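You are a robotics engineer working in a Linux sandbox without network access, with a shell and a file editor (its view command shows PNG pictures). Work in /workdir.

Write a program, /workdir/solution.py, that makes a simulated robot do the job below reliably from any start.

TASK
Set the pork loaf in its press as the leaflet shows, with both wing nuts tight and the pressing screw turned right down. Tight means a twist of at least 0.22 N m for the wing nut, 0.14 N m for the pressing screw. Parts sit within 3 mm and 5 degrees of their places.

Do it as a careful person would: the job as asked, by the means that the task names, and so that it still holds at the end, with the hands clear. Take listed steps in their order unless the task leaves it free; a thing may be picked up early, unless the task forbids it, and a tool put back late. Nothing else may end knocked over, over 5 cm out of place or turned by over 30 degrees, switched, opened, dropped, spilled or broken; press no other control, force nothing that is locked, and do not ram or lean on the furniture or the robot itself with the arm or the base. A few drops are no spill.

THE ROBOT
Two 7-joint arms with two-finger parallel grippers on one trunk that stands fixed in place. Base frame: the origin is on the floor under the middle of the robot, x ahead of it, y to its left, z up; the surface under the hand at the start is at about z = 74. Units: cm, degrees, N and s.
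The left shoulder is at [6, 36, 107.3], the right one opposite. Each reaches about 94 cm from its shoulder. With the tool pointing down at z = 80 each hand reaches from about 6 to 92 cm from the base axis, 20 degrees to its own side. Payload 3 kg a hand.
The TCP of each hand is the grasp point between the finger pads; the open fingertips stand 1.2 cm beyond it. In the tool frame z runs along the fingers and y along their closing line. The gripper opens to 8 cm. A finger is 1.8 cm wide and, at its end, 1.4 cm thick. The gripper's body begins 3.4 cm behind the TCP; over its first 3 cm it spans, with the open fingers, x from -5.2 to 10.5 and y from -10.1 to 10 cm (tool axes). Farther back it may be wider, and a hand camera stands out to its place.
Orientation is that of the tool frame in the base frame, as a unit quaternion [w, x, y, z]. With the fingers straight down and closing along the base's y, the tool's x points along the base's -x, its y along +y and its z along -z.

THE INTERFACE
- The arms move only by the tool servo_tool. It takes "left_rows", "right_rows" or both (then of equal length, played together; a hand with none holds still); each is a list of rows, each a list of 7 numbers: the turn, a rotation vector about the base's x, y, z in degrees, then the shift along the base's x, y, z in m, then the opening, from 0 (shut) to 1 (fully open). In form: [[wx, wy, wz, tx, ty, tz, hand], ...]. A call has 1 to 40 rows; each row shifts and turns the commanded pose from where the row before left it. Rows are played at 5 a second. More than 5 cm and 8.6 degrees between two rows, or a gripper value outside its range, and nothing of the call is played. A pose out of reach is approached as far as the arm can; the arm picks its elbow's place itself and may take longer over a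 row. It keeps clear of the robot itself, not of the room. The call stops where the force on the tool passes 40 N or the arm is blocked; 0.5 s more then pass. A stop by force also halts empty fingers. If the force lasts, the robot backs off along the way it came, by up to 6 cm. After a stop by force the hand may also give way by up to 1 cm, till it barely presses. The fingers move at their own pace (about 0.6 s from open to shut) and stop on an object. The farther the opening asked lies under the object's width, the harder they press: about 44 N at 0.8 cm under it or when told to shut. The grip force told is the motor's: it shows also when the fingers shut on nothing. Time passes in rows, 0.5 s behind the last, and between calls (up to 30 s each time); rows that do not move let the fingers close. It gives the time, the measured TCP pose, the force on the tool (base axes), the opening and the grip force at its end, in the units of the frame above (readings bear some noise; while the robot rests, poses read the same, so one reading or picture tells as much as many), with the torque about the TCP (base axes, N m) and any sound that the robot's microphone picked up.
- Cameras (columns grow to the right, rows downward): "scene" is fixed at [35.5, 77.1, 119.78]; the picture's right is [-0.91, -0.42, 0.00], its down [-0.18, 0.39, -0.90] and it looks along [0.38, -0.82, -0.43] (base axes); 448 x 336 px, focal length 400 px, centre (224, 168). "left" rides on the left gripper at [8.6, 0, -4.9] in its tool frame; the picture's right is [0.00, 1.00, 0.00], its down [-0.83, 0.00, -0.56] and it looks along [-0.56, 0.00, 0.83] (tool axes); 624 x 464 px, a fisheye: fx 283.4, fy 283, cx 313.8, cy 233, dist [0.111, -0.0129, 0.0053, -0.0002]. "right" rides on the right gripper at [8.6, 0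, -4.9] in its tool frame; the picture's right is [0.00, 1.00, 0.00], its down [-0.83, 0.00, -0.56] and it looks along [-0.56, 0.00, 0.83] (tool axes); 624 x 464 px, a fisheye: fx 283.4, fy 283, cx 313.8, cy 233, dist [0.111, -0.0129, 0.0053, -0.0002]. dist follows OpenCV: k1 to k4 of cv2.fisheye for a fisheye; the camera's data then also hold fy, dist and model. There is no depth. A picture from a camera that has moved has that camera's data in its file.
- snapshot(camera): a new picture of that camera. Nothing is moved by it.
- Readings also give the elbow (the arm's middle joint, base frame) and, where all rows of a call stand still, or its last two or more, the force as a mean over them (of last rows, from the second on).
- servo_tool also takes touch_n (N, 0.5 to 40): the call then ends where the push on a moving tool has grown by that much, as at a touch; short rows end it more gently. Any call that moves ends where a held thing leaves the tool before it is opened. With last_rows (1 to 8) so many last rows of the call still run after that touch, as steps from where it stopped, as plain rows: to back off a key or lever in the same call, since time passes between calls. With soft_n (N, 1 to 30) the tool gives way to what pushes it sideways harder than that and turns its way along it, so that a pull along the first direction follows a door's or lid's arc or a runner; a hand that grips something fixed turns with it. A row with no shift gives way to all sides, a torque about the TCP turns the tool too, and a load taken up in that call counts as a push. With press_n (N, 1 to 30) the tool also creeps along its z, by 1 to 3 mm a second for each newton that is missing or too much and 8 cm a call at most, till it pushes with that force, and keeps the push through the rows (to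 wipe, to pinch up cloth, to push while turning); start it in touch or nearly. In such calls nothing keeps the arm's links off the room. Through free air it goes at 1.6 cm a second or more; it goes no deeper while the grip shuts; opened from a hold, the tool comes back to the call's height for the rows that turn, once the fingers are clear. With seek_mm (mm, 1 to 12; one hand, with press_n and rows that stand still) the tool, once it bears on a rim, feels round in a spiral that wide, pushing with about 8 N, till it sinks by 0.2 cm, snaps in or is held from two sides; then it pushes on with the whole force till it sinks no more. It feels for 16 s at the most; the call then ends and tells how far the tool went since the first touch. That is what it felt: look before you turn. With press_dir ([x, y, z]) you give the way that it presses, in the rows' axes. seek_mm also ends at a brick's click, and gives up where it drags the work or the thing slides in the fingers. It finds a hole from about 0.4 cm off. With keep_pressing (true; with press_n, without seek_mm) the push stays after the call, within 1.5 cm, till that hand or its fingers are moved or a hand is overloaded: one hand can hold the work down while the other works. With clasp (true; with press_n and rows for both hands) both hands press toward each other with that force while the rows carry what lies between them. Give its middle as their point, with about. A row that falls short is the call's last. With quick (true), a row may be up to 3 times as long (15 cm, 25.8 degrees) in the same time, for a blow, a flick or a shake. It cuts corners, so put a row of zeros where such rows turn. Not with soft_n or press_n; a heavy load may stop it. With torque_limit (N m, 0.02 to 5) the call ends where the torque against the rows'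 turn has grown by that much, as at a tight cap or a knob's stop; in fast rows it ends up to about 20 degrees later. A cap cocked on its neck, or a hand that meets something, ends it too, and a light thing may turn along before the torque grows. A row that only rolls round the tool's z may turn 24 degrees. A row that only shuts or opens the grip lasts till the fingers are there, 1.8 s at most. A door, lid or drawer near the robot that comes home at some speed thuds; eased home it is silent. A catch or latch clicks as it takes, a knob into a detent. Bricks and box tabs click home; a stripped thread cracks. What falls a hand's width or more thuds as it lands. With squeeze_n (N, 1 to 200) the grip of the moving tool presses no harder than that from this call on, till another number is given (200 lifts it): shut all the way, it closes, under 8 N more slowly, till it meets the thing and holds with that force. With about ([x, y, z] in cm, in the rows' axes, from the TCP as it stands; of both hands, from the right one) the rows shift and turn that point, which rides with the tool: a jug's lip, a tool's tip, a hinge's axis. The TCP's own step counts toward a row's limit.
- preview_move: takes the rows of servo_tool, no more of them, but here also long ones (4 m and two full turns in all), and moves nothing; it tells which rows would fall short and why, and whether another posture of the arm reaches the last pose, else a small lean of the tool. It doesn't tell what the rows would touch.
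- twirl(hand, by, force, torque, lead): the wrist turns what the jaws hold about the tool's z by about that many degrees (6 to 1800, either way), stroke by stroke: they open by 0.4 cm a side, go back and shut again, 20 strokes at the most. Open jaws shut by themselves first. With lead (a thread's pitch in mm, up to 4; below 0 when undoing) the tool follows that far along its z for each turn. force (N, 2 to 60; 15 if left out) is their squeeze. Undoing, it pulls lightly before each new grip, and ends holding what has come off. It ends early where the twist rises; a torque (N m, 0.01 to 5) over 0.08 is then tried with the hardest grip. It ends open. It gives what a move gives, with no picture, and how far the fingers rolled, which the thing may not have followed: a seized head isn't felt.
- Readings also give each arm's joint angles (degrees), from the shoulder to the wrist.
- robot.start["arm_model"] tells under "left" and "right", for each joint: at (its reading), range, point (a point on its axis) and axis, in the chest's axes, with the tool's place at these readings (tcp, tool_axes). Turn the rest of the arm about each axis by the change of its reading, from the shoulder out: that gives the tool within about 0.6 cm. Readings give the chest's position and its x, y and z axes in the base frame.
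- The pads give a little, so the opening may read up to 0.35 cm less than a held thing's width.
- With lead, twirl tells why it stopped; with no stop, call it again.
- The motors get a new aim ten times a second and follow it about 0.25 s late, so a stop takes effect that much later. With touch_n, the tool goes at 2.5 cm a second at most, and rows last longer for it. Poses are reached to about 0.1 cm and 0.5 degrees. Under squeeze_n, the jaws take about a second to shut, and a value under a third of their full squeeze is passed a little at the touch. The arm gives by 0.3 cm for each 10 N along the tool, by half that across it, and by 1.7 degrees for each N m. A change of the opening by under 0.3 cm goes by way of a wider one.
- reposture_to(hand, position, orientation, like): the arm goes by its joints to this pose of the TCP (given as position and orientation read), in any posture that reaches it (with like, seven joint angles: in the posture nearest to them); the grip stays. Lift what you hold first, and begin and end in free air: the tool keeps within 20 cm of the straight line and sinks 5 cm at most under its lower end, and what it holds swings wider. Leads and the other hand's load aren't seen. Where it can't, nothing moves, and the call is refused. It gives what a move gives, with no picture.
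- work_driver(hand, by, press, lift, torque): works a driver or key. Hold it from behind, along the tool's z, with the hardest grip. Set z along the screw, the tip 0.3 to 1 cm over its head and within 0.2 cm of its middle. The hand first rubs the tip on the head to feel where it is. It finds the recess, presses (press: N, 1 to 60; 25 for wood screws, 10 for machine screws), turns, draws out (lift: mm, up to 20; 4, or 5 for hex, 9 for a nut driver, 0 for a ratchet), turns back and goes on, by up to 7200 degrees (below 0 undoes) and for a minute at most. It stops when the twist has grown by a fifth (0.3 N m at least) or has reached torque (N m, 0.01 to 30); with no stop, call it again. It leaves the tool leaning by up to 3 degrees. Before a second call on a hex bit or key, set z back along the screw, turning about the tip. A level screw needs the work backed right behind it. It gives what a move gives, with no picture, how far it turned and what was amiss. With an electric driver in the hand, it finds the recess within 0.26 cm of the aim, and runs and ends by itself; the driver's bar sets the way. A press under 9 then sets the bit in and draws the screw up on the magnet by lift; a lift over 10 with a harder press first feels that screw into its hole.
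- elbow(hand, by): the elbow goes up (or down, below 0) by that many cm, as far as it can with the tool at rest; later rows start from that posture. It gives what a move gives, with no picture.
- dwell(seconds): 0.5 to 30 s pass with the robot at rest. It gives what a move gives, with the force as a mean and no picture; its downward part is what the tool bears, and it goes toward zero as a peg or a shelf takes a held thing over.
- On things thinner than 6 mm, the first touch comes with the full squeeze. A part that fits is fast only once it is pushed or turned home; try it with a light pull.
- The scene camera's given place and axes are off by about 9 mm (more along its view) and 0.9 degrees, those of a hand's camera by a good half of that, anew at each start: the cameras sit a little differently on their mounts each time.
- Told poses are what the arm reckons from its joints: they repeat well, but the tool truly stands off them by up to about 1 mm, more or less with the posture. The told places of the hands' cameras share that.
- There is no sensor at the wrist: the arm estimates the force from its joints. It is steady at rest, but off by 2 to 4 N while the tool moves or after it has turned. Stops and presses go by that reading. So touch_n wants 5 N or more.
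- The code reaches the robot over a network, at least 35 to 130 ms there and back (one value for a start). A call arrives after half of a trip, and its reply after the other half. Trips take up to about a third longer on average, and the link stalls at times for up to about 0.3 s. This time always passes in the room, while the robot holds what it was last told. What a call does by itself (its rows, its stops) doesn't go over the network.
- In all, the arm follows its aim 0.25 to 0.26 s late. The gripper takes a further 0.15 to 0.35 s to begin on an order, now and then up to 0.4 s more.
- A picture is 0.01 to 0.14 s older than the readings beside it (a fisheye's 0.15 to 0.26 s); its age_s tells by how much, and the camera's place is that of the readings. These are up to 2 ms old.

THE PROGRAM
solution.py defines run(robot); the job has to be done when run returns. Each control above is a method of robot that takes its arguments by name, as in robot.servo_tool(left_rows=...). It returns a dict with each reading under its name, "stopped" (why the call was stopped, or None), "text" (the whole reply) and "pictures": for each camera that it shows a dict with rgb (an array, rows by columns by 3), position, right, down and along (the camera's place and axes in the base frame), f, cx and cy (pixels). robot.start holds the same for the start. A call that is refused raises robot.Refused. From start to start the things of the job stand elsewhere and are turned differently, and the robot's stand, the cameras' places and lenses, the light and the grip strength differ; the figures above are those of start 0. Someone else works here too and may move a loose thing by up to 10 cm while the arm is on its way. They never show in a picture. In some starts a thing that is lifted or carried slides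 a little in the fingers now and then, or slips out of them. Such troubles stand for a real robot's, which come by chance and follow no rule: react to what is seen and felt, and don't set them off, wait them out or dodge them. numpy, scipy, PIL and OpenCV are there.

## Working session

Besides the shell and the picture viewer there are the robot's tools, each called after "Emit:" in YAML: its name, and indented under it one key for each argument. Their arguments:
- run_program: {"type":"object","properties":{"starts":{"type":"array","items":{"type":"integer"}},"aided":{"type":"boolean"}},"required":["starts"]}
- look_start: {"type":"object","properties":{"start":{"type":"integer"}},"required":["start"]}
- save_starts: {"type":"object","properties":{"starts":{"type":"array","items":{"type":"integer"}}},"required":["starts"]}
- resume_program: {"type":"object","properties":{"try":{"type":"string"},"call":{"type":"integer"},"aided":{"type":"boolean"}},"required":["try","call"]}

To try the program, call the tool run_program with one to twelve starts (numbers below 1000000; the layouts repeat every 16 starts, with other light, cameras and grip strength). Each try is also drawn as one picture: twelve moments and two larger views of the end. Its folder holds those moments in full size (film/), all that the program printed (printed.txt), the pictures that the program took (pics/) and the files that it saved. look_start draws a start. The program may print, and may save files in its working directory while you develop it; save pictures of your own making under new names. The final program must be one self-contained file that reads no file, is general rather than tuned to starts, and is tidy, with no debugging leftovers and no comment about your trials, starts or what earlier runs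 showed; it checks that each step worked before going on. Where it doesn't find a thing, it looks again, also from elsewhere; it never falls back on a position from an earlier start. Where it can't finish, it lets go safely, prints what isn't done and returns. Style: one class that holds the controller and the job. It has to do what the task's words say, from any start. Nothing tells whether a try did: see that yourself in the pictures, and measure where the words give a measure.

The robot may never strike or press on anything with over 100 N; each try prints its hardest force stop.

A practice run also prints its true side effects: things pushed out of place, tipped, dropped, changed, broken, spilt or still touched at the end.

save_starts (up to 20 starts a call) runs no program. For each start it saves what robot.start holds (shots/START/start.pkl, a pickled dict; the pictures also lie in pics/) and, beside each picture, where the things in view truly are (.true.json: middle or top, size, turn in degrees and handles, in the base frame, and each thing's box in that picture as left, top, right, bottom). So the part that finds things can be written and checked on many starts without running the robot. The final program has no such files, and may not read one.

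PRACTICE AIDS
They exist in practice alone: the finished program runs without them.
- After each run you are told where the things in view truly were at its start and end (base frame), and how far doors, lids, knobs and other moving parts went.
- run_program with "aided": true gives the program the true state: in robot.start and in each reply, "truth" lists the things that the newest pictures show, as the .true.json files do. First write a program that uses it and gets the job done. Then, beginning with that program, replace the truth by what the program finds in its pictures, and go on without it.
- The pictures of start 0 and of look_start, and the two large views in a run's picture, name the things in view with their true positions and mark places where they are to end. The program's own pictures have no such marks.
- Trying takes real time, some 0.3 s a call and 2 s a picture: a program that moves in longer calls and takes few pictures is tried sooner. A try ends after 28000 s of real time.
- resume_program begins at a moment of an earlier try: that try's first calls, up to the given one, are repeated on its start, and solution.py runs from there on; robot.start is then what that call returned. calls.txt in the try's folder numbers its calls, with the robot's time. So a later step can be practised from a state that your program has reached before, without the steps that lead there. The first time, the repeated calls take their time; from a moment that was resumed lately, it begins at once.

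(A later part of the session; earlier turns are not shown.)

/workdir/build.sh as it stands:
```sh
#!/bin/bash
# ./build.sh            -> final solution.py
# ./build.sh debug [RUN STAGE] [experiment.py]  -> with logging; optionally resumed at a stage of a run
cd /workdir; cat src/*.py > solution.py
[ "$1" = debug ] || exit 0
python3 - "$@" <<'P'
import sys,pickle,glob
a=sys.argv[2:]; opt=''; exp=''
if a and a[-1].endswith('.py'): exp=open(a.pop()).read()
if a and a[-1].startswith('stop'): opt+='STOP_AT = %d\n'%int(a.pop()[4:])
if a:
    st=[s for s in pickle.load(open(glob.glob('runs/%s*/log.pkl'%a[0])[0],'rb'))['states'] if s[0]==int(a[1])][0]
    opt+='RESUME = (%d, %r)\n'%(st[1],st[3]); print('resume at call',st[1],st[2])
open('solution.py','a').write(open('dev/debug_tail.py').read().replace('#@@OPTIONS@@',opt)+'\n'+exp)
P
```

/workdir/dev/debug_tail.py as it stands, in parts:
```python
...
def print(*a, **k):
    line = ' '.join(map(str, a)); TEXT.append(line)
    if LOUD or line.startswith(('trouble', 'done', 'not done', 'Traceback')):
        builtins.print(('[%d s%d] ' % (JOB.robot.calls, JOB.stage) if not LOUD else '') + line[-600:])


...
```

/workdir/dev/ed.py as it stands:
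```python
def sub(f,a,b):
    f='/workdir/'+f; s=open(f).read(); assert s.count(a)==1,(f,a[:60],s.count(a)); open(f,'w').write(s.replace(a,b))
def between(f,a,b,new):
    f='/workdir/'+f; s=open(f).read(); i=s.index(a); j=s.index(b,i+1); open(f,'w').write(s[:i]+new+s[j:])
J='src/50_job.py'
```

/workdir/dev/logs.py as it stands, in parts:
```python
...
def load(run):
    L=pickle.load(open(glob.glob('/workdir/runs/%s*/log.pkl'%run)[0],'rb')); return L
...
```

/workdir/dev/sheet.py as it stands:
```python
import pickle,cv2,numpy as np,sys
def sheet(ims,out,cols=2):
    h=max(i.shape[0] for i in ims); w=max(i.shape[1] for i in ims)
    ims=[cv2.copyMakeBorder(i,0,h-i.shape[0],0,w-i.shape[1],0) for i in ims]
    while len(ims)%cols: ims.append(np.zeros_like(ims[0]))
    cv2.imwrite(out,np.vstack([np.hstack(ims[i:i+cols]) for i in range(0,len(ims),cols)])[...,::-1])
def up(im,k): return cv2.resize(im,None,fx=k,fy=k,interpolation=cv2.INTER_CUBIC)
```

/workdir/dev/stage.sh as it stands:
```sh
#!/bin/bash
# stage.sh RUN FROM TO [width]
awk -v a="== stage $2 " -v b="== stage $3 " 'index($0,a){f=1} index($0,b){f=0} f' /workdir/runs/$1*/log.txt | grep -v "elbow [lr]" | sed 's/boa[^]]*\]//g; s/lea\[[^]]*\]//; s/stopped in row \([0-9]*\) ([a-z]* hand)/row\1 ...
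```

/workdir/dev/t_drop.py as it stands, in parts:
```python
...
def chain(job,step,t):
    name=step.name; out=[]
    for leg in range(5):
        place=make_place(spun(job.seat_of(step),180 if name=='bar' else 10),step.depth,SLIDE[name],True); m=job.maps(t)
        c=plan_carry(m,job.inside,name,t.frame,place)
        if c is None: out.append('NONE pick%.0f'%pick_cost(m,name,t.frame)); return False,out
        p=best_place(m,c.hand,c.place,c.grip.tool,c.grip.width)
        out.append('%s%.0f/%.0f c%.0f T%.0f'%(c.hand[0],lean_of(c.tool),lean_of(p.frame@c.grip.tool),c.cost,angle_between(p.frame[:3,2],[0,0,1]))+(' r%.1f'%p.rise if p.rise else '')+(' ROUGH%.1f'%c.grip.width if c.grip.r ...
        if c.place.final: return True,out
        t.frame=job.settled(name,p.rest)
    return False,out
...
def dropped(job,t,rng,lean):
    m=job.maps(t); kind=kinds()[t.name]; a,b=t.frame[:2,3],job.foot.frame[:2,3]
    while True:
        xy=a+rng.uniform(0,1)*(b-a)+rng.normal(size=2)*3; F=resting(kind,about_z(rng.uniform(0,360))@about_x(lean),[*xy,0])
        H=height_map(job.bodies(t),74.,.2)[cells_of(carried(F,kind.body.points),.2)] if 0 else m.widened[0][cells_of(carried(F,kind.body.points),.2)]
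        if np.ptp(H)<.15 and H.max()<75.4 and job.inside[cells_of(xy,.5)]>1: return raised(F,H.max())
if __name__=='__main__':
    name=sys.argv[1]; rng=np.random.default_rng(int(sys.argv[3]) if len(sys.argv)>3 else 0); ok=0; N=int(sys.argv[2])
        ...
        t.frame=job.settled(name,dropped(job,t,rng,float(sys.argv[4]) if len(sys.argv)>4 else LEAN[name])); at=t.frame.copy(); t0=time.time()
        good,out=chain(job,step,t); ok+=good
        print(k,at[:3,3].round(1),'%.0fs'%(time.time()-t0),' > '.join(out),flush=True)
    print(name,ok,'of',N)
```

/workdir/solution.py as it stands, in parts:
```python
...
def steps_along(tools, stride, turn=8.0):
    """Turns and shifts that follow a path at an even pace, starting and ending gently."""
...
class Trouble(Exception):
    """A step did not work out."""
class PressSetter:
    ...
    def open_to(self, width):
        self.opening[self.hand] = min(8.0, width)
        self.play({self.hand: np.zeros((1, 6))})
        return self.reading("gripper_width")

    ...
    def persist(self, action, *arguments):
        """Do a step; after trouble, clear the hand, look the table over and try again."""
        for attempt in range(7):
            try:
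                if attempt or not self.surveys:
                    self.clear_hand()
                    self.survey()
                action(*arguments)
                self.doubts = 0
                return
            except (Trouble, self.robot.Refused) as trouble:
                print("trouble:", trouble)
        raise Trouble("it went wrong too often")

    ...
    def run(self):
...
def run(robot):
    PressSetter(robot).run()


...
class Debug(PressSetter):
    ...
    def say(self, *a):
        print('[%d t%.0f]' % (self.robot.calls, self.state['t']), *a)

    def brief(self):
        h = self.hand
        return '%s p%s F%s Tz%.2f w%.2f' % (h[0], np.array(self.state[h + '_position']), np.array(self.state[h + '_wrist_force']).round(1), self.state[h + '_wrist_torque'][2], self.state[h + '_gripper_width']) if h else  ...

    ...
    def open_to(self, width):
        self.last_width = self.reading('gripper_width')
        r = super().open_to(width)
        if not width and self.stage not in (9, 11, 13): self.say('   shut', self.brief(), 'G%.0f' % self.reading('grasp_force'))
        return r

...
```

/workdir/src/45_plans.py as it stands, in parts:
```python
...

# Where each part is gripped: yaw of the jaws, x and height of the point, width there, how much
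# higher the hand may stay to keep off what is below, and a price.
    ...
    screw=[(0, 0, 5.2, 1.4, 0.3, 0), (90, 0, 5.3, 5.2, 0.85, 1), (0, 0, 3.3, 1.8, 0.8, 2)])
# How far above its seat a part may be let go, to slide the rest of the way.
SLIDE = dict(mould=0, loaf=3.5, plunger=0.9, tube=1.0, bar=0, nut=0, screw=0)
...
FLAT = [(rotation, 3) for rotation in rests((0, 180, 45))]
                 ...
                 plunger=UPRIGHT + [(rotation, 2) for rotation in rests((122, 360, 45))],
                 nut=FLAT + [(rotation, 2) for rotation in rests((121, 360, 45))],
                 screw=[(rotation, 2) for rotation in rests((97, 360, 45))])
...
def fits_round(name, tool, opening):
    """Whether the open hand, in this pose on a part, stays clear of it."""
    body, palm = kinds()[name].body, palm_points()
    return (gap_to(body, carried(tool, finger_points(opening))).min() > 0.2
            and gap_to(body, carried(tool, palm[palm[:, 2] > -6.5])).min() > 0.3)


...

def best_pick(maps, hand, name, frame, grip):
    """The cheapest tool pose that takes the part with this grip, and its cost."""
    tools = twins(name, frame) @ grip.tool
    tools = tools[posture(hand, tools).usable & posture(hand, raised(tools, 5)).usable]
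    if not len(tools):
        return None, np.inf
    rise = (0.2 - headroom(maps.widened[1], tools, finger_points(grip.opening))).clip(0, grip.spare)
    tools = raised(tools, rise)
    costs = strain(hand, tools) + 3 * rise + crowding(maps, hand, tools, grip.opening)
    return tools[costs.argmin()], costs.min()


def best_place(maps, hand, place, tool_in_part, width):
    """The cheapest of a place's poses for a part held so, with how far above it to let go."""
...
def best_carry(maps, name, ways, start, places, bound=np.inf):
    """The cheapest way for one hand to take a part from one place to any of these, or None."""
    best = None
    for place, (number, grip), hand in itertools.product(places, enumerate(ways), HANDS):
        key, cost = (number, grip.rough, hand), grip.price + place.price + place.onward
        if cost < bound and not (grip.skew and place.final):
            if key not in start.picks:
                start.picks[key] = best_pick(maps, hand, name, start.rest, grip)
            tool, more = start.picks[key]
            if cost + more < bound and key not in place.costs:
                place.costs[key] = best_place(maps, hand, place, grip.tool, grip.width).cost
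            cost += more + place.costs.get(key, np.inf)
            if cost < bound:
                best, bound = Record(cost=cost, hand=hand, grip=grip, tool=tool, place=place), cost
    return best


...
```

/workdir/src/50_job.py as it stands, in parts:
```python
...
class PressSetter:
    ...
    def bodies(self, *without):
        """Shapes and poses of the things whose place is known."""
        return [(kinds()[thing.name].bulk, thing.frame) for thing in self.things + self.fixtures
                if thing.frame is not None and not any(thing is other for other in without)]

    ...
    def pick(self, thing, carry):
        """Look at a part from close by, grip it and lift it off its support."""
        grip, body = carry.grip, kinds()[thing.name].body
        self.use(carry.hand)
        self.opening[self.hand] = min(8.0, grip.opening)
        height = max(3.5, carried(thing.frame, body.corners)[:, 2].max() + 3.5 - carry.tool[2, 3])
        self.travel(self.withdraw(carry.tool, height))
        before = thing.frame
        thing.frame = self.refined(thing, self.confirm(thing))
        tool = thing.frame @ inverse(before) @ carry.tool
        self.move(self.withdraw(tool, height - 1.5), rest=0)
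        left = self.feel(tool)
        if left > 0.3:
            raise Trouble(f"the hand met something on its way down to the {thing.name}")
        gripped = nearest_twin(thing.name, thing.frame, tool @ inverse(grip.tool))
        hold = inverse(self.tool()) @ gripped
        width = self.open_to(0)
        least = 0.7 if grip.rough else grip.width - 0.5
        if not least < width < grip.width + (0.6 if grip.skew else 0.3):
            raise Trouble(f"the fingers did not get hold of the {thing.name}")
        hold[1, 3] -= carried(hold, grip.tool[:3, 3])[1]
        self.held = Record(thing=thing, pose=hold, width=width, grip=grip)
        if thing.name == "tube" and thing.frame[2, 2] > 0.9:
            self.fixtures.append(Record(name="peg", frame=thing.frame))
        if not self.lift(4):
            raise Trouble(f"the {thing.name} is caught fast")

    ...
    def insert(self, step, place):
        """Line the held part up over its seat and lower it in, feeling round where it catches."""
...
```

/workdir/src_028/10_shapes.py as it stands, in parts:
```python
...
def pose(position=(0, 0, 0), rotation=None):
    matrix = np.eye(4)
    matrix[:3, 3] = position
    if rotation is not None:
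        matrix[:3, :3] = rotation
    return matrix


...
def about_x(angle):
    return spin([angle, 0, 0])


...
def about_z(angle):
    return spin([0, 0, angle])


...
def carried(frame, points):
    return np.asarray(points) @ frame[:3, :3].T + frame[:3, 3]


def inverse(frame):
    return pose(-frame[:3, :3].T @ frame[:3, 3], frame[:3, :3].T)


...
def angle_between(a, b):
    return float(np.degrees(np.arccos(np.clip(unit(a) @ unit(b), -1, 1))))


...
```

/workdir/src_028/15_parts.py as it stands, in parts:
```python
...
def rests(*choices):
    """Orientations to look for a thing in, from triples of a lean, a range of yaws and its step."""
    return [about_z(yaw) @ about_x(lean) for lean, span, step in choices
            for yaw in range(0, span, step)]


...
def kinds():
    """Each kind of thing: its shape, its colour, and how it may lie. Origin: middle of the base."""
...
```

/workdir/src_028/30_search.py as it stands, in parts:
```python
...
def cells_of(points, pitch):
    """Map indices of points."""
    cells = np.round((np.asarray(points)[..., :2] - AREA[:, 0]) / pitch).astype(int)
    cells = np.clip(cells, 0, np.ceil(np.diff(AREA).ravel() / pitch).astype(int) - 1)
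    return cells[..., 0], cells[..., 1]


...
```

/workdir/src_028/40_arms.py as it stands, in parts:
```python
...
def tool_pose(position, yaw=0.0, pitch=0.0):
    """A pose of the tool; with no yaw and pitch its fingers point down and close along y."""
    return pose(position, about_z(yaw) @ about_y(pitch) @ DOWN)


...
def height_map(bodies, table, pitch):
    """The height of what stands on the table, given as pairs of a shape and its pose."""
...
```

```bash
cd /workdir && ./dev/stage.sh 029_start32 10 11 190 | head -90
```

```text
[285 t550] == stage 10 install nut
[285 t550]  pick nut right cost 1.0 lean 0 grip [0.   0.   1.85] 4.15 skew 0  final True
      fit#0 v0 nut 0.65 d[-0.06 -0.02 -0.04] r[0.1 0.  0.3]
      fit#1 v0 screw 0.65 d[ 0.17  0.1  -0.02] r[-0.1  1.4  1.5]
[289 t556]    play {'touch_n': 7.0} r p[ 55.61 -27.28  76.18] F[ 0.1  0.9 -0.2] Tz-0.03 w5.65  
[290 t558]    shut r p[ 55.59 -27.31  76.19] F[ 0.4  0.7 -0.7] Tz0.03 w4.07 G30
[291 t562]    play {'touch_n': 15.0} r p[ 55.59 -27.27  80.24] F[ 0.8 -0.6 -2.1] Tz-0.17 w4.07  
[291 t562]  picked r p[ 55.59 -27.27  80.24] F[ 0.8 -0.6 -2.1] Tz-0.17 w4.07
[292 t564]    play {} r p[ 62.66 -10.56  88.74] F[-1.1 -0.5 -1.8] Tz-0.12 w0.00 row11: the held thing left the tool
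[292 t564]    MISS right goal [69.    3.74 95.18] is [ 62.66 -10.56  88.74] turn [-0.2  -0.19 23.21] J [-8.0, 23.2, 15.9, 135.2, -15.6, 23.6, -104.7] -> [9.5, 27.0, 15.4, 111.1, -10.0, 43.3,
[292 t564]    TEXT t: 564.2 | right joints allow a turn about the tool's z of: [230.0, -170.0] | row11: the held thing left the tool
trouble: the arm was stopped: row11: the held thing left the tool
[320 t602] survey v1 14s table 74.00    foo[62.7  0.7 82. ] nut[ 60.7 -18.8  75.7]T121 scr[ 63.3 -13.5  75.4]T105 peg[76.5 17.9 76.3] peg[64.5 17.8 76.3] rac[ 71.7 -30.4  76.1]
[320 t602]  pick nut right cost 59.2 lean 0 grip [0.01 0.18 1.06] 2.95495816872171 skew 0 ROUGH final False
      fit#2 v15 nut 0.59 d[-0.03  0.05 -0.08] r[0.3 0.7 1.3]
      fit#3 v15 screw 0.46 d[-0.   -0.03  0.1 ] r[0.  0.3 0.5]
[324 t632]    play {'touch_n': 7.0} r p[ 60.72 -18.78  76.5 ] F[-0.2  0.3 -1.1] Tz-0.10 w4.41  
[325 t634]    shut r p[ 60.72 -18.79  76.49] F[ 0.   0.6 -1.1] Tz-0.09 w1.51 G30
[326 t637]    play {'touch_n': 15.0} r p[ 60.72 -18.78  80.54] F[-0.3 -0.6 -0.8] Tz0.12 w1.49  
[326 t637]  picked r p[ 60.72 -18.78  80.54] F[-0.3 -0.6 -0.8] Tz0.12 w1.49
[329 t645]    play {'touch_n': 7.0} r p[71.6  -7.95 75.61] F[-0.5 -1.5  1. ] Tz0.00 w1.49 row13: touch
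[329 t645]    letgo nut part [70.6  -7.96 75.28] seat [70.51 -8.   75.39] r p[71.6  -7.95 75.61] F[-0.5 -1.5  1. ] Tz0.00 w1.49
[331 t649]  pick nut right cost 41.5 lean 21 grip [0.  0.  1.6] 4.15 skew 0  final False
      fit#4 v16 nut 0.23 d[ 0.08  0.34 -0.04] r[0.2 1.  2.6]
      fit#5 v16 screw 0.85 d[-0.03 -0.   -0.02] r[1.2 0.4 0.8]
trouble: things near the nut are not where they were
[360 t700] survey v17 16s table 74.00    foo[62.7  0.6 82. ] nut[71.8 -7.9 74.9]T90 scr[ 63.3 -13.4  75.4]T105 peg[76.5 17.9 76.3] peg[64.5 17.8 76.3] rac[ 71.6 -30.4  76.1]
[360 t700]  pick nut right cost 32.9 lean 20 grip [0.3  0.01 1.29] 3.8997181227186193 skew 0 ROUGH final False
      fit#6 v31 nut 0.62 d[-0.    0.08 -0.06] r[ 0.1  0.5 -0.2]
[365 t735]    play {'touch_n': 7.0} r p[71.95 -7.6  75.54] F[ 0.4 -1.3 -0.4] Tz-0.08 w5.29  
[366 t737]    shut r p[71.94 -7.59 75.59] F[-0.3 -0.6  0.4] Tz-0.05 w3.76 G30
[367 t738]    play {'touch_n': 15.0} r p[71.93 -7.59 76.46] F[ 0.1 -0.1  0.4] Tz-0.05 w0.42 row5: the held thing left the tool
trouble: the nut has left the fingers: row5: the held thing left the tool
[395 t780] survey v32 15s table 74.00    foo[62.8  0.6 82. ] nut[70.2 -7.1 75.2] scr[ 63.2 -13.4  75.4]T104 peg[76.5 17.9 76.3] peg[64.5 17.8 76.3] rac[ 71.6 -30.4  76.1]
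[395 t780]  pick nut right cost 2.2 lean 10 grip [0.   0.   1.85] 4.15 skew 0  final True
      fit#7 v46 nut 0.06 d[-0.03  0.01 -0.01] r[-0. -0.  1.]
trouble: things near the nut are not where they were
[427 t838] survey v47 14s table 74.00    foo[62.7  0.7 82. ] nut[ 78.  -11.6  75.2] scr[ 63.2 -13.5  75.4]T104 peg[76.5 17.9 76.3] peg[64.5 17.8 76.3] rac[ 71.6 -30.4  76.1]
[427 t838]  pick nut right cost 0.5 lean 0 grip [0.   0.   1.85] 4.15 skew 0  final True
      fit#8 v61 nut 0.70 d[-0.04  0.   -0.03] r[0.1 0.  0.2]
[431 t858]    play {'touch_n': 7.0} r p[ 77.96 -11.55  75.89] F[ 0.2 -0.1 -0.7] Tz-0.12 w5.69  
[432 t860]    shut r p[ 77.97 -11.51  75.97] F[ 0.8 -0.1  1.2] Tz-0.01 w4.05 G30
[433 t864]    play {'touch_n': 15.0} r p[ 77.99 -11.52  79.96] F[ 1.1 -1.8  0.8] Tz-0.07 w4.05  
[433 t864]  picked r p[ 77.99 -11.52  79.96] F[ 1.1 -1.8  0.8] Tz-0.07 w4.05
      fit#9 v62 hold nut first 0.64 best 0.66 of 49 d[-0.03  0.11  0.05]
      fit#10 v62 foot 0.76 d[-0.09 -0.01 -0.  ] r[-0.   0.2 -0.1]
[435 t867]    aim [69.01  3.73 89.12] n 260  hold [-0.04  0.1   1.94] part [-0.13  0.06  3.78] lean 0.5
      fit#11 v63 hold nut first 0.65 best 0.66 of 49 d[ 0.   -0.01  0.06]
      fit#12 v63 foot 0.76 d[-0.13 -0.01  0.02] r[ 0.   0.3 -0.1]
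[437 t869]    aim [68.99  3.73 89.13] n 260  hold [-0.04  0.09  1.99] part [ 0.08 -0.    1.75] lean 0.3
[439 t874]    play {'touch_n': 8.0} r p[69.04  3.67 91.09] F[ 1.  -0.8  1.1] Tz0.09 w4.05 row8: touch
[439 t874]    letgo nut part [68.93  3.73 89.1 ] seat [68.99  3.73 89.13] r p[69.04  3.67 91.09] F[ 1.  -0.8  1.1] Tz0.09 w4.05
      fit#13 v64 nut 0.72 d[-0.03  0.01 -0.02] r[ 0.  -0.4 -0.4]
      fit#14 v64 foot 0.76 d[-0.1   0.01 -0.02] r[-0.   0.3 -0.1]
```

```bash
cd /workdir && for r in 025_start20 028_start36 026_start30; do grep -A9 "pick bar.*final False" runs/$r/log.txt | grep -v "play\|picked" | cut -c1-170; done; python3 - <<'E'
import sys,pickle,glob
sys.path.insert(0,'/workdir/dev')
from env import *
for r in ['025_start20','028_start36','026_start30']:
    L=pickle.load(open(f'/workdir/runs/{r}/log.pkl','rb'))
    for f in L['fits']:
        if f['name']=='bar' and 'start' not in f:
            T=L['views'][f['view']]['tool']; h=inverse(T)@f['frame']
            print(r,f['view'],'%.2f'%f['score'],'skew of bar y against tool y %.1f'%min(angle_between(h[:3,1],[0,1,0]),angle_between(h[:3,1],[0,-1,0])))
E
sed -n 1,180p src/10_shapes.py | grep -n "^def \|^    \"\"\"" 
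```

```text
[187 t369]  pick bar left cost 8.3 lean 17 grip [-2.   0.   1.4] 2.8 skew 11 final False
      fit#45 v65 bar 0.87 d[ 0.08 -0.09  0.08] r[ 0.2  1.  -0.1]
      fit#46 v65 nut 0.67 d[ 0.13 -0.14  0.05] r[-0.9 -0.5  0.7]
[192 t384]    shut l p[ 57.21 -27.3   76.24] F[ 0.8 -0.5 -1.4] Tz-0.11 w2.85 G35
[193 t386]    MISS left goal [ 57.21 -27.3   80.24] is [ 57.28 -27.33  79.93] turn [0. 0. 0.] J [48.4, 77.6, 13.0, 40.8, -33.1, 58.4, -10.8] -> [47.6, 72.1, 13.4, 45.8, -
[193 t386]    TEXT t: 386.2 | left joints allow a turn about the tool's z of: [200.0, -140.0] | stopped in row 7 (left hand): the held thing left the tool; the commanded 
trouble: the arm was stopped: stopped in row 7 (left hand): the held thing left the tool; the commanded pose is now the measured one
[216 t422]    elbow right [2.9, -38.1, -35.1] [-11.5, -33.7, -21.6]
--
[219 t426]  pick bar left cost 9.6 lean 18 grip [-2.   0.   1.4] 2.8 skew 11 final False
      fit#47 v80 bar 0.86 d[ 0.08 -0.11  0.13] r[ 0.3  1.  -0.1]
      fit#48 v80 nut 0.70 d[ 0.09 -0.15  0.11] r[-0.9 -0.   0.8]
[225 t451]    shut l p[ 57.35 -27.27  76.34] F[ 0.2  0.1 -0.2] Tz0.25 w2.85 G35
      fit#49 v81 hold bar first 0.80 best 0.81 of 4 d[-0.02 -0.12  0.12]
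      fit#50 v82 hold bar first 0.81 best 0.83 of 4 d[-0.    0.02 -0.07]
[231 t460]    letgo bar part [ 54.97 -19.03  74.07] seat [ 55.   -19.    73.96] l p[ 55.14 -17.    75.81] F[-0.9  0.4 -1. ] Tz0.05 w2.85
[161 t318]  pick bar left cost 8.2 lean 20 grip [0.  0.  1.4] 2.8 skew 11 final False
      fit#44 v50 bar 0.82 d[0.14 0.03 0.02] r[ 0.3  1.8 -0. ]
      fit#45 v50 nut 0.69 d[0.13 0.03 0.03] r[-1.  -0.5  0.6]
[166 t335]    shut l p[ 57.6  -29.28  76.37] F[ 0.5 -0.7  2.2] Tz-0.38 w2.85 G40
      fit#46 v51 hold bar first 0.79 best 0.80 of 4 d[-0.02 -0.09  0.18]
[170 t344]    elbow left [24.8, 59.4, 28.9] [37.8, 55.4, 10.7]
      fit#47 v52 hold bar first 0.80 best 0.80 of 4 d[-0.01  0.03 -0.01]
[246 t518]  pick bar right cost 3.6 lean 10 grip [0.  0.  1.4] 2.8 skew -11 final False
      fit#60 v74 bar 0.89 d[-0.01  0.04  0.04] r[ 0.5 -1.8  0. ]
      fit#61 v74 nut 0.63 d[0.01 0.11 0.08] r[ 0.9 -0.8 -0.3]
      fit#62 v74 nut 0.72 d[-0.07  0.02  0.11] r[-0.5  0.6  0.2]
[252 t539]    shut r p[ 70.99 -27.54  76.79] F[ 0.2 -0.1  1.1] Tz-0.06 w2.83 G38
      fit#63 v75 hold bar first 0.80 best 0.80 of 4 d[-0.04  0.24  0.1 ]
      fit#64 v76 hold bar first 0.76 best 0.81 of 4 d[-0.07  0.04  0.06]
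025_start20 81 0.81 skew of bar y against tool y 11.0
025_start20 82 0.83 skew of bar y against tool y 11.2
025_start20 84 0.86 skew of bar y against tool y 0.3
025_start20 85 0.87 skew of bar y against tool y 0.4
028_start36 51 0.80 skew of bar y against tool y 10.9
028_start36 52 0.80 skew of bar y against tool y 11.0
028_start36 54 0.78 skew of bar y against tool y 0.2
028_start36 55 0.79 skew of bar y against tool y 0.2
026_start30 75 0.80 skew of bar y against tool y 10.6
026_start30 76 0.81 skew of bar y against tool y 6.3
026_start30 78 0.85 skew of bar y against tool y 0.1
026_start30 79 0.85 skew of bar y against tool y 0.2
5:def pose(position=(0, 0, 0), rotation=None):
13:def spin(vector):
14:    """Rotation matrix of a rotation vector in degrees."""
18:def about_x(angle):
22:def about_y(angle):
26:def about_z(angle):
30:def turn_of(rotation):
31:    """Rotation vector of a rotation matrix, in degrees."""
35:def unit(vectors):
40:def carried(frame, points):
44:def inverse(frame):
48:def shifted(frames, by):
54:def raised(frames, by):
58:def angle_between(a, b):
62:def swing(a, b):
63:    """The least rotation that takes direction a to direction b."""
70:def heading(vector):
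74:def wrapped(angle):
78:def ramp(value, low, high):
84:def box(x, y, z):
85:    """Corners of a box; a single number is a half width."""
90:def circle(radius, z, x=0.0, y=0.0, count=32):
96:def turned(profile, x=0.0, y=0.0, count=32):
97:    """Corners of a body of revolution with a profile of (radius, height) pairs."""
101:def rounded(x, y, z, radius):
107:def hull_edges(corners):
108:    """Face planes of a convex solid, and its edges as (start, end, normal, normal)."""
120:def shape(solids, holes=(), spacing=0.25):
121:    """A union of convex solids with points along its edges, for fitting to pictures.
124:    """
151:def joined(parts):
152:    """One shape out of several, each given with its pose."""
164:def hidden(body, points, eye):
165:    """Which points the body hides from the eye, all in the body's frame."""
178:def gap_to(body, points):
179:    """About how far the points are outside the body, in its frame."""
```

```bash
cd /workdir && cat src/30_search.py
```

```text
# ---------------------------------------------------------------- colours

def tints(view):
    """Logarithms of red over green, blue over green, and brightness."""
    logs = np.log(view.colour + 5)
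    return np.dstack([logs[..., 0] - logs[..., 1], logs[..., 2] - logs[..., 1], logs.mean(2)])


def table_tint(views, height):
    """The commonest pale tint on the table in front of the robot, as one camera sees it."""
    points = np.mgrid[56:88:1.0, -55:56:1.0, height:height + 1].reshape(3, -1).T
    seen = []
    for view in views:
        pixels, inside = project(view, points)
        seen.append(sample(tints(view), pixels[None])[0, inside, :2])
    seen = np.vstack(seen)
    seen = seen[(abs(seen) < 0.35).all(1) & (seen[:, 0] - seen[:, 1] < 0.2)]
    tint = np.median(seen, 0)
    for _ in range(12):
        weights = np.exp(-0.5 * (((seen - tint) / 0.025) ** 2).sum(1))
        tint = weights @ seen / weights.sum()
    return tint


def paint(view, tint):
    """Give the view a map of how well each pixel fits each colour, and whether it is unhidden."""
    red, blue, light = np.moveaxis(cv2.GaussianBlur(tints(view), (0, 0), 0.6) - [*tint, 0], 2, 0)
    table = np.exp(-0.5 * ((red / 0.03) ** 2 + (blue / 0.03) ** 2))
    light = light - (np.median(light[table > 0.7]) if np.mean(table > 0.7) > 0.03 else 4.7)
    warm, slope = red - blue, np.sqrt(view.tensor[..., 0] + view.tensor[..., 2])
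    grey = ramp(red + blue, 0.02, 0.08) * ramp(warm, 0.3, 0.15)
    maps = dict(
        table=table,
        bamboo=ramp(warm, 0.3, 0.45) * ramp(red, 0.1, 0.18) * ramp(red, 0.6, 0.5),
        steel=np.maximum(grey, ramp(light, 0.6, 0.9) * ramp(warm, 0.3, 0.15)),
        dark=grey * ramp(light, 0.4, 0),
        edge=cv2.GaussianBlur(ramp(slope, 3, 10), (0, 0), 1.5),
        red=ramp(red, 0.5, 0.7) * ramp(blue, -0.45, -0.3),
        green=ramp(red, 0.1, 0) * ramp(blue, -0.15, -0.3),
        brass=ramp(red + blue, -0.15, -0.35) * ramp(red, 0.05, 0.15))
    rows, columns = table.shape
    coarse = np.mgrid[2:rows:4, 2:columns:4][::-1].transpose(1, 2, 0)
    lines, back = sight_lines(view, coarse.reshape(-1, 2)) @ view.axes, inverse(view.tool)
    covered = hidden(hand_shape(round(view.width, 1)), carried(back, view.eye + 25 * lines),
                     carried(back, view.eye)).reshape(coarse.shape[:2])
    clear = cv2.resize((~ndimage.binary_dilation(covered)).astype(np.uint8), (columns, rows))
    layers = [maps[colour] for colour in COLOURS] + [np.ones_like(table)]
    view.paint = (255 * np.dstack(layers) * clear[..., None]).astype(np.uint8)


def blotted(view, others):
    """A copy of the view in which these things hide what lies behind them."""
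    clear = np.ones(view.paint.shape[:2], np.uint8)
    for body, frame in others:
        for corners in body.solids:
            shares = np.linspace(0, 1, 5)[:, None, None]
            points = (corners * shares + np.roll(corners, 1, 0) * (1 - shares)).reshape(-1, 3)
            pixels = np.clip(project(view, carried(frame, points))[0], -2000, 2000)
            cv2.fillConvexPoly(clear, cv2.convexHull(pixels.round().astype(np.int32)), 0)
    return Record(**{**vars(view), "paint": view.paint * cv2.erode(clear, None)[..., None]})


def votes(views, points):
    """For each point the share of the views that show each colour there, and how many see it."""
    total = np.zeros((*points.shape[:-1], len(COLOURS) + 1), np.float32)
    for view in views:
        pixels, inside = project(view, points)
        columns, rows = (pixels[inside] + 0.5).astype(int).T
        total[inside] += view.paint[rows, columns]
    return total[..., :-1] / np.maximum(total[..., -1:], 3 * 255), total[..., -1] / 255


# ---------------------------------------------------------------- finding things

def grid(pitch):
    """x and y of the cells of a map of the work area."""
    return np.mgrid[AREA[0, 0]:AREA[0, 1]:pitch, AREA[1, 0]:AREA[1, 1]:pitch].transpose(1, 2, 0)


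def cells_of(points, pitch):
    """Map indices of points."""
    cells = np.round((np.asarray(points)[..., :2] - AREA[:, 0]) / pitch).astype(int)
    cells = np.clip(cells, 0, np.ceil(np.diff(AREA).ravel() / pitch).astype(int) - 1)
    return cells[..., 0], cells[..., 1]


def table_top(views, height):
    """How far each cell of a 0.5 cm map lies inside the table's front and side edges."""
    places, half = grid(0.5), TABLE_WIDTH / 2
    shares = votes(views, np.dstack([places, np.full(places.shape[:2], height)]))[0]
    bare = np.minimum(shares[..., COLOURS.index("table")], 0.5)
    edges = [((0, y), (1, 0)) for y in np.arange(3 - half, half, 3)]
    edges += [((x, -side * half), (0, side)) for x in range(4, 18) for side in (-1, 1)]
    points, inward = np.array(edges).transpose(1, 0, 2)
    middles = np.mgrid[46:66:0.5, -30:30:0.5].reshape(2, -1, 1).transpose(1, 2, 0)

    def contrast(turn):
        return sum(np.sign(way) * bare[cells_of(middles + (points + way * inward) @ turn.T, 0.5)]
                   for way in (-3, -1.5, -0.5, 0.5, 1.5, 3)).mean(1)

    turn = max((about_z(yaw)[:2, :2] for yaw in range(-12, 13)), key=lambda t: contrast(t).max())
    local = (places - middles[contrast(turn).argmax()]) @ turn
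    return np.minimum(local[..., 0], half - abs(local[..., 1]))


def resting(kind, rotation, place):
    """The pose of a thing turned so, with its middle over the place and its lowest point on it."""
    middle = rotation @ kind.body.middle
    lowest = (kind.body.corners @ rotation[2]).min()
    return pose(np.asarray(place) - [middle[0], middle[1], lowest], rotation)


@functools.cache
def probes(name):
    """Points in a thing, and points beside it; of a large thing only those near its base.

    A mirror-like thing has no colour of its own, so its points are put on its edges.
    """
    body, random = kinds()[name].body, np.random.default_rng(0)
    low, high = body.corners.min(0) - 2, body.corners.max(0) + 2
    if body.radius > LARGE:
        low[2], high[2] = 0, 1
    points = random.uniform(low, high, (20000, 3))
    gaps, count = gap_to(body, points), int(40 + 12 * body.radius)
    own = body.points[body.sharp] if kinds()[name].colour == "edge" else points[gaps < -0.1]
    return random.permutation(own)[:count], points[(gaps > 0.6) & (gaps < 2)][:count]


def proposals(kind, rotations, views, ground, allowed, count):
    """The poses in which the thing covers most of its colour and leaves least of it beside it.

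    ground and allowed are maps of 0.5 cm pitch. Gives up to count poses for each lean.
    """
    @functools.cache
    def layer(level):
        shares = votes(views, np.dstack([grid(0.5), ground + 0.5 * level]))[0]
        return np.pad(shares[..., COLOURS.index(kind.colour)], 60)

    (rows, columns), found, chosen = allowed.shape, [], []
    for rotation in rotations:
        frame, merit = resting(kind, rotation, (0, 0, 0)), np.zeros((rows, columns), np.float32)
        for points, weight in zip(probes(kind.name), (1, -0.7)):
            cells = np.round(carried(frame, points) * 2).astype(int)
            cells = cells[cells[:, 2] >= 0]
            for x, y, level in cells + [60, 60, 0]:
                level -= level % 2 * (level > 6)
                merit += weight / len(cells) * layer(level)[x:x + rows, y:y + columns]
        merit *= allowed
        peaks = np.argwhere((merit == ndimage.maximum_filter(merit, 5)) & (merit > 0.08))
        found += [(merit[x, y], np.array([x, y]), rotation) for x, y in peaks]
    found.sort(key=lambda item: -item[0])
    for merit, cell, rotation in found[:3000]:
        rivals = [np.linalg.norm(spot - cell) for _, spot, other in chosen
                  if abs(other[2, 2] - rotation[2, 2]) < 0.05]
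        if merit > 0.4 * found[0][0] and len(rivals) < count and sum(np.less(rivals, 6)) < 3:
            chosen.append((merit, cell, rotation))
    return [(merit, resting(kind, rotation, [*grid(0.5)[x, y], ground[x, y]]))
            for merit, (x, y), rotation in chosen]


def nearest_views(views, point, count):
    """The nearest views in which the point is not hidden by the hand."""
    showing = [view for view in views if votes([view], point[None])[1][0] > 0.5]
    return sorted(showing, key=lambda view: np.linalg.norm(view.eye - point))[:count]


def colour_share(kind, frame, views, others):
    """How much of what the views can see of a thing has its colour."""
    points, shares = carried(frame, probes(kind.name)[0]), [np.zeros(5)]
    for view in views:
        pixels, inside = project(view, points)
        columns, rows = (pixels[inside & in_sight(view, points, others)] + 0.5).astype(int).T
        shares.append(view.paint[rows, columns, COLOURS.index(kind.colour)] / 255)
    return np.concatenate(shares).mean()


def refit(kind, frame, views, others, rough):
    """Fit a thing to the nearest views, roughly and then finely; no score without its colour."""
    large = kind.body.radius > LARGE
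    lean = 0.3 if large else 8
    near = nearest_views(views, carried(frame, kind.body.middle * [1, 1, not large]), 7)
    found = fit(kind.body, frame, near, leeway([rough, rough, 0.3], [lean, lean, 8]), others)
    found = fit(kind.body, found.frame, near, leeway([0.2] * 3, [lean / 2] * 2 + [4]), others)
    found.colour = colour_share(kind, found.frame, near, others)
    found.score *= min(1, found.count / 120) * (len(near) > 1 and found.colour > 0.18)
    return found


def search(kind, rotations, views, ground, allowed, others):
    """The best pose of a thing among the allowed cells, as refit gives it, or None."""
    clear, best = [blotted(view, others) for view in views], None
    count = 3 if kind.body.radius > LARGE else 8 if len(rotations) < 80 else 5
    starts = itertools.product(proposals(kind, rotations, clear, ground, allowed, count),
                               (-3.5, 0, 3.5) if kind.name == "leaflet" else (0,))
    for (merit, frame), across in starts:
        found = refit(kind, frame @ pose((0, across, 0)), views, others, 0.7)
        corners = carried(found.frame, kind.body.corners)
        support = (corners[:, 2] - ground[cells_of(corners, 0.5)]).min()
        found.merit = found.score + 0.3 * merit
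        if -1.2 < support < 1.5 and (best is None or found.merit > best.merit):
            best = found
    return best
```

```bash
cd /workdir && python3 - <<'E'
import sys; sys.path.insert(0,'dev')
from ed import *
P='src/45_plans.py'
between(P,'# Where each part is gripped','# How far above its seat','''# Where each part is gripped: its axis that the jaws close along, x and height of the point, width
# there, how much higher the hand may stay to keep off what is below, and a price.
GRIP_POINTS = dict(
    mould=[("y", 0, z, 5.76, 0, price) for z, price in ((7.3, 0), (8.2, 0.6), (5.5, 1))],
    loaf=[("y", 0, z, 4.84, 0, price) for z, price in ((4.5, 0), (6, 0), (7, 0.3), (7.4, 2))],
    plunger=[("y", 0, 2.75, 1.8, 0.2, 0), ("y", 0, 2.1, 1.8, 0.6, 1), ("y", 0, 0.2, 5.0, 0.7, 8)],
    tube=[("y", 0, z, 1.78, 0.8, price) for z, price in ((11, 0), (11.7, 1), (8, 1))],
    bar=[("y", x, 1.4, 2.8, 0.4, 0.9 * abs(x)) for x in (0, -2, 2, -4, 4, -6, 6)],
    nut=[("x", 0, 1.85, 4.15, 0.7, 0), ("y", 0, 1.4, 1.8, 0.45, 2), ("x", 0, 1.6, 4.15, 0.8, 6),
         ("z", 0, 0.75, 1.5, 0.8, 3)],
    screw=[("y", 0, 5.2, 1.4, 0.3, 0), ("x", 0, 5.3, 5.2, 0.85, 1), ("y", 0, 3.3, 1.8, 0.8, 2)])
JAWS = dict(x=[about_z(90)], y=[np.eye(3)], z=[about_x(90), about_x(-90)])
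''')
sub(P,'''                 nut=FLAT + [(rotation, 2) for rotation in rests((121, 360, 45))],''','''                 nut=FLAT + [(rotation, 2) for rotation in rests((90, 360, 45))],''')
between(P,'@functools.cache\ndef grips','def best_pick','''@functools.cache
def grips(name):
    """The ways to hold a part, cheapest first: the tool's pose on it as the jaws close, and after.

    A skew grip is good only for moving it aside. The bar stays skew in the jaws; a nut does not.
    """
    pitches, ways = range(-30, 31, 10) if name == "bar" else range(-170, 181, 10), []
    for axis, x, z, width, spare, price in GRIP_POINTS[name]:
        skews = (0, -11, 11, -21, 21) if name == "bar" else (0, -31, 31) if axis == "z" else (0,)
        for jaws, pitch, skew, play in itertools.product(JAWS[axis], pitches, skews, (1.5, 0.8)):
            square = pose((x, 0, z), jaws) @ tool_pose((0, 0, 0), 0, pitch)
            tool = square @ pose(rotation=about_x(skew))
            opening = round(width + play + abs(skew) / 50, 1)
            if fits_round(name, tool, opening):
                more = abs(skew) / 4 + min(1, abs(pitch) / 50) + 2 * (1.5 - play)
                ways.append(Record(tool=tool, shut=tool if name == "bar" else square, width=width,
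                                   opening=opening, skew=skew, rough=False, spare=spare,
                                   price=price + more))
    return sorted(ways, key=lambda way: way.price)


def rough_grips(name, frame):
    """Grips from above across a part as it lies; the jaws turn it to where it is narrower."""
    body, ways = kinds()[name].body, []
    points = carried(frame, body.points)
    spots = [body.middle + share * (body.corners.max(0) - body.middle) * axis
             for axis in np.eye(3)[np.ptp(body.corners, axis=0) > 7] for share in (-0.6, 0.6)]
    for spot, pitch in itertools.product([body.middle, *spots], (0, -20, 20, -40, 40)):
        point, tools, widths = carried(frame, spot), [], []
        point[2] = max(point[2], points[:, 2].min() + 1.0)
        for yaw in range(0, 360, 10):
            tool = tool_pose(point, yaw, pitch)
            local = carried(inverse(tool), points)
            across = local[abs(local[:, 0]) < 1.2, 1]
            tools.append(inverse(frame) @ tool @ pose((0, (across.min() + across.max()) / 2, 0)))
            widths.append(np.ptp(across))
        for number, play in itertools.product(range(36), (1.4, 0.8)):
            opening, end = round(widths[number] + play, 1), number
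            for _ in range(9):
                end = min((end, (end - 1) % 36, (end + 1) % 36), key=widths.__getitem__)
            if opening <= 8 and fits_round(name, tools[number], opening):
                price = 2 * widths[number] + np.linalg.norm(spot - body.middle) + 2 * (1.4 - play)
                ways.append(Record(tool=tools[number], shut=tools[end], width=widths[number],
                                   opening=opening, skew=0, rough=True, spare=0.7, price=price))
    return sorted(ways, key=lambda way: way.price)


''')
sub(P,'best_place(maps, hand, place, grip.tool, grip.width).cost','best_place(maps, hand, place, grip.shut, grip.width).cost')
sub(J,'''        hold = inverse(self.tool()) @ gripped
''','''        hold = inverse(self.tool()) @ gripped @ grip.tool @ inverse(grip.shut)
''')
sub(J,'carried(hold, grip.tool[:3, 3])[1]','carried(hold, grip.shut[:3, 3])[1]')
E
sed -i 's/c.grip.tool,c.grip.width/c.grip.shut,c.grip.width/; s/p.frame@c.grip.tool/p.frame@c.grip.shut/' dev/t_drop.py
python3 - <<'E'
import sys; sys.path.insert(0,'/workdir/dev')
from ed import *
f='/workdir/dev/t_drop.py'
sub(f,"about_x(lean),[*xy,0])","about_x(lean)@about_z(rng.uniform(-19,19) if t.name=='nut' and lean==90 else 0),[*xy,0])")
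sub(f,"if c.grip.rough else ''))","if c.grip.rough else ' w%.1f'%c.grip.width))")
E
cd dev; (OMP_NUM_THREADS=1 timeout 550 python3 t_drop.py nut 16 0 121 > /tmp/p0.txt 2>&1 & OMP_NUM_THREADS=1 timeout 550 python3 t_drop.py nut 16 1 90 > /tmp/p1.txt 2>&1; wait; cat /tmp/p0.txt /tmp/p1.txt)
```

```text
0 [61.1 -7.7 75.4] 31s r1/30 c52 T90 r0.9 > r0/0 c28 T90 r0.6 > l30/60 c14 T0
1 [ 63.6 -18.5  75.4] 17s r1/30 c40 T90 r0.9 > l30/60 c13 T0
2 [63.3 -8.7 75.4] 22s NONE pick50
3 [ 68.7 -30.6  76.1] 20s r0/0 c35 T90 r0.6 > r30/60 c14 T0
4 [57.7  5.4 75.4] 13s r0/0 c33 T90 r0.6 > r40/50 c12 T0
5 [ 69.7 -21.4  76.1] 42s r1/30 c46 T90 r0.9 > l0/0 c25 T90 r0.6 > r40/50 c12 T0
6 [ 62.3 -18.3  76.1] 22s l1/30 c33 T90 r0.9 > r40/50 c12 T0
7 [67.5 -7.  75.4] 18s NONE pick50
8 [64.3 -1.2 75.4] 17s NONE pick50
9 [ 66.3 -23.1  76.1] 11s r0/0 c34 T90 r0.6 > r40/50 c12 T0
10 [ 68.1 -33.9  76.1] 14s r0/0 c33 T90 r0.6 > r40/50 c12 T0
11 [ 61.1 -11.1  75.4] 24s NONE pick50
12 [ 61.7 -50.5  75.4] 20s r0/0 c35 T90 r0.6 > l30/60 c12 T0
13 [57.9 -6.  75.4] 15s l1/30 c33 T90 r0.9 > r40/50 c12 T0
14 [79.4 -9.8 76. ] 16s r9/10 c36 T90 r0.7 > l30/60 c13 T0
15 [72.5 -4.5 75.4] 17s r17/20 c39 T90 r0.8 > l30/60 c13 T0
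nut 12 of 16
0 [ 70.6 -35.1  75.6] 4s r30/60 c13 T0
1 [ 73.2 -11.3  74.9] 6s r40/50 c15 T0
2 [ 64.7 -24.2  75.6] 4s r40/50 c12 T0
3 [ 70.5 -42.7  75.6] 3s r40/50 c12 T0
4 [63.2  7.3 74.9] 16s NONE pick50
5 [ 65.8 -24.3  75.6] 20s r0/0 c25 T90 r0.6 > r40/50 c12 T0
6 [ 59.7 -12.9  75.6] 29s r0/0 c32 T90 r1.0 ROUGH4.1 > r30/60 c13 T0
7 [ 75.5 -37.4  75.6] 14s r0/0 c23 T90 r0.6 > r40/50 c12 T0
8 [ 70.3 -12.2  75.7] 11s r0/0 c27 T90 r0.6 > r40/50 c12 T0
9 [ 69.1 -20.2  75.6] 13s r0/0 c28 T90 r0.6 > l40/50 c12 T0
10 [ 55.3 -11.4  74.9] 15s r0/0 c26 T90 r0.6 > r40/50 c12 T0
11 [ 62.1 -25.4  75.7] 21s r20/20 c28 T90 r0.8 > r40/50 c12 T0
12 [62.1 -9.6 74.9] 19s r0/0 c26 T90 r0.6 > l30/60 c12 T0
13 [61.8 -5.2 74.9] 12s l10/10 c27 T90 r0.7 > r40/50 c12 T0
14 [ 56.2 -11.8  74.9] 16s r0/0 c23 T90 r0.6 > l40/50 c12 T0
15 [ 75.  -17.3  75.5] 15s r0/0 c24 T90 r0.6 > l30/60 c12 T0
nut 15 of 16Traceback (most recent call last):
  File "<stdin>", line 4, in <module>
  File "/workdir/dev/ed.py", line 2, in sub
    f='/workdir/'+f; s=open(f).read(); assert s.count(a)==1,(f,a[:60],s.count(a)); open(f,'w').write(s.replace(a,b))
                       ~~~~^^^
FileNotFoundError: [Errno 2] No such file or directory: '/workdir//workdir/dev/t_drop.py'
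```

```bash
cd /workdir && python3 - <<'E'
import sys; sys.path.insert(0,'/workdir/dev')
from ed import *
f='dev/t_drop.py'
sub(f,"about_x(lean),[*xy,0])","about_x(lean)@about_z(rng.uniform(-19,19) if t.name=='nut' and lean==90 else 0),[*xy,0])")
sub(f,"if c.grip.rough else ''))","if c.grip.rough else ' w%.1f'%c.grip.width))")
sub(f,"        good,out=chain(job,step,t); ok+=good\n","        if ONLY and k not in ONLY: continue\n        if ONLY: draw(job,t,k)\n        good,out=chain(job,step,t); ok+=good\n")
sub(f,"if __name__=='__main__':","""import os
ONLY=[int(x) for x in os.environ.get('ONLY','').split()]; TILES=[]
def draw(job,t,k):
    H=height_map(job.bodies(),74.,.1); x,y=cells_of(t.frame[:3,3],.1); H=np.pad(H,200,constant_values=74)[x:x+400,y:y+400]
    im=cv2.applyColorMap((np.sqrt((H-74).clip(0,16)/16)*255).astype(np.uint8),cv2.COLORMAP_VIRIDIS)[::-1,::-1].copy()
    cv2.putText(im,str(k),(5,25),0,.8,(255,255,255),2); TILES.append(im); cv2.imwrite('/workdir/dev/v/a.png',np.hstack(TILES))
if __name__=='__main__':""")
E
cd dev; ls v >/dev/null 2>&1 || mkdir v; ONLY="2 7 8 11" OMP_NUM_THREADS=1 python3 t_drop.py nut 16 0 121
```

```text
2 [63.3 -8.7 75.4] 22s NONE pick50
7 [67.5 -7.  75.4] 18s NONE pick50
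8 [64.3 -1.2 75.4] 18s NONE pick50
11 [ 61.1 -11.1  75.4] 23s NONE pick50
nut 0 of 16
```

View /workdir/dev/v/a.png

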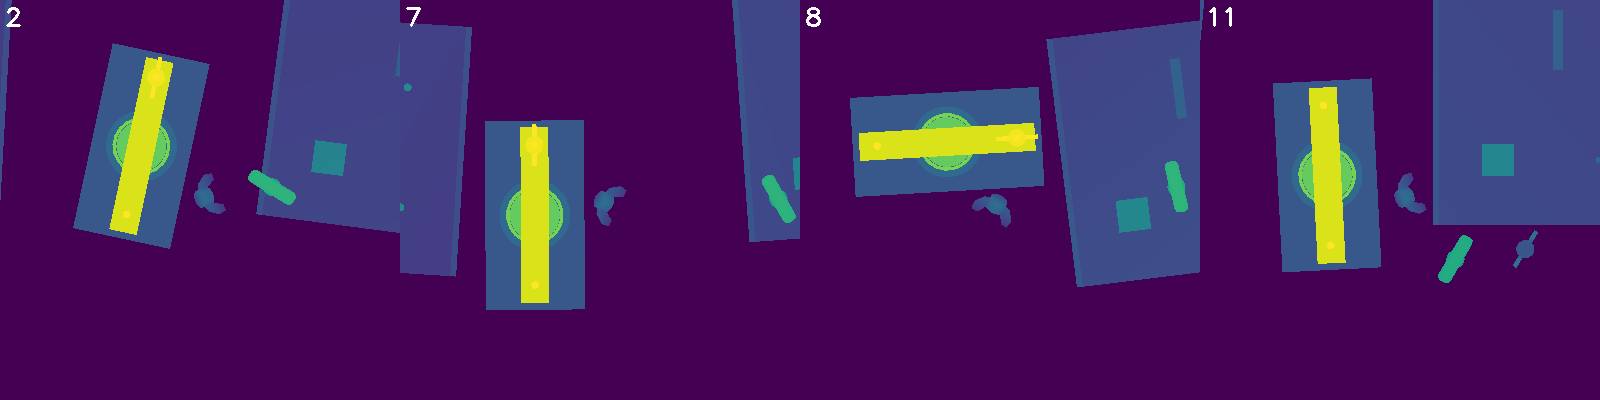

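```bash
cd /workdir && for d in runs/*; do f=$d/log.txt; [ -f $f ] || f=$d/printed.txt; [ -f $f ] || continue; awk -v r=$(basename $d) '/ pick /{p=$0; sub(/.* pick /,"",p); split(p,a," "); name=a[1]; n++} /  shut /{sh=$2; shp=$0; sub(/.*p\[/,"",shp); sub(/\].*/,"",shp)} /play.*left the tool/{q=$0; sub(/.*p\[/,"",q); sub(/\].*/,"",q); print r, "pick#" n, name, "shut", sh, "at", shp, "-> left", $2, "at", q}' $f; done | sed 's/  */ /g' | cut -c1-150
```

```text
007_start9 pick#2 loaf shut at -> left t131] at 71.73 20.91 99.12
008_start2 pick#2 loaf shut at -> left t137] at 69.26 -1.99 95.64
009_start2 pick#2 loaf shut at -> left t175] at 83.52 34.81 89.81
010_start9 pick#2 loaf shut at -> left t175] at 70.93 5.93 98.9 
025_start20 pick#7 bar shut t384] at 57.21 -27.3 76.24 -> left t386] at 57.28 -27.33 79.93
026_start27 pick#2 loaf shut t132] at 68.44 28.98 81.8 -> left t138] at 67.51 20.74 95.72
028_start32 pick#8 nut shut t558] at 55.56 -27.29 76.12 -> left t564] at 62.67 -10.56 88.87
028_start34 pick#6 bar shut t249] at 73.08 -46.48 76.5 -> left t252] at 73.04 -46.46 79.31
028_start44 pick# shut t75] at 70.98 -2.56 76.61 -> left t78] at 65.05 0.32 76.76
029_start32 pick#1 nut shut t558] at 55.59 -27.31 76.19 -> left t564] at 62.66 -10.56 88.74
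029_start32 pick#4 nut shut t737] at 71.94 -7.59 75.59 -> left t738] at 71.93 -7.59 76.46
```

```bash
cd /workdir && cat > dev/x_drop.py <<'E'
WHICH = ('mould', 'loaf', 'plunger', 'tube', 'bar', 'nut', 'screw')
SEED = 0


def EXPERIMENT(job):
    rng = np.random.default_rng(SEED + int(abs(job.robot.start['left_position'][0]) * 100))
    done, follow, survey, truth = set(), job.follow, job.survey, {}
    snapshot = job.robot.snapshot

    def seeing(**k):
        r = snapshot(**k)
        for t in r.get('truth') or []:
            truth[t['name'], tuple(np.round(t['centre']))] = t
        return r

    def dropping(paths, stride, rest=2):
        if job.held and stride == 3.0 and job.stage not in done and job.held.thing.name in WHICH:
            done.add(job.stage)
            steps = steps_along(paths[job.hand], stride)
            k = int(len(steps) * rng.uniform(0.25, 1.0))
            job.play({job.hand: steps[:k]})
            wide = min(1, (job.held.width + 1.5) / 8)
            rows = [[*map(float, s), wide] for s in [*steps[k:k + 3], *np.zeros((3, 6))]]
            job.state = job.robot.servo_tool(**{job.hand + '_rows': rows})
            job.open_to(0)
            job.say('DROPPED', job.held.thing.name, '%d/%d' % (k, len(steps)), job.brief())
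            raise Trouble('forced drop of the ' + job.held.thing.name)
        follow(paths, stride, rest)

    def checking():
        truth.clear()
        try:
            survey()
        finally:
            if job.step:
                job.say('  TRUTH', [(t['centre'], t['size']) for (n, _), t in truth.items() if job.step.name in n], 'foot', [t['centre'] for (n, _), t in truth.items() if 'foot' in n])

    job.robot.snapshot, job.follow, job.survey = seeing, dropping, checking
    Debug.run(job)
E
python3 - <<'E'
import sys; sys.path.insert(0,'/workdir/dev')
from ed import *
sub('src/45_plans.py','[body.middle, *spots], (0, -20, 20, -40, 40)):','[body.middle, *spots], range(-40, 41, 10)):')
sub(J,'for attempt in range(7):','for attempt in range(9):')
E
python3 -c "
import json;print(json.load(open('/workdir/shots/0/pics/000_left.true.json'))['things'][0])"
./build.sh debug dev/x_drop.py; python3 -c "import ast;ast.parse(open('/workdir/solution.py').read())"
```

```text
{'name': 'press foot', 'centre': [63.9, -1.7, 82.0], 'size': [19.0, 10.0, 16.0], 'yaw': 24.0, 'tilt': 0, 'foot_top_z': [74.0, 90.0], 'box': [37, 193, 206, 320]}
```

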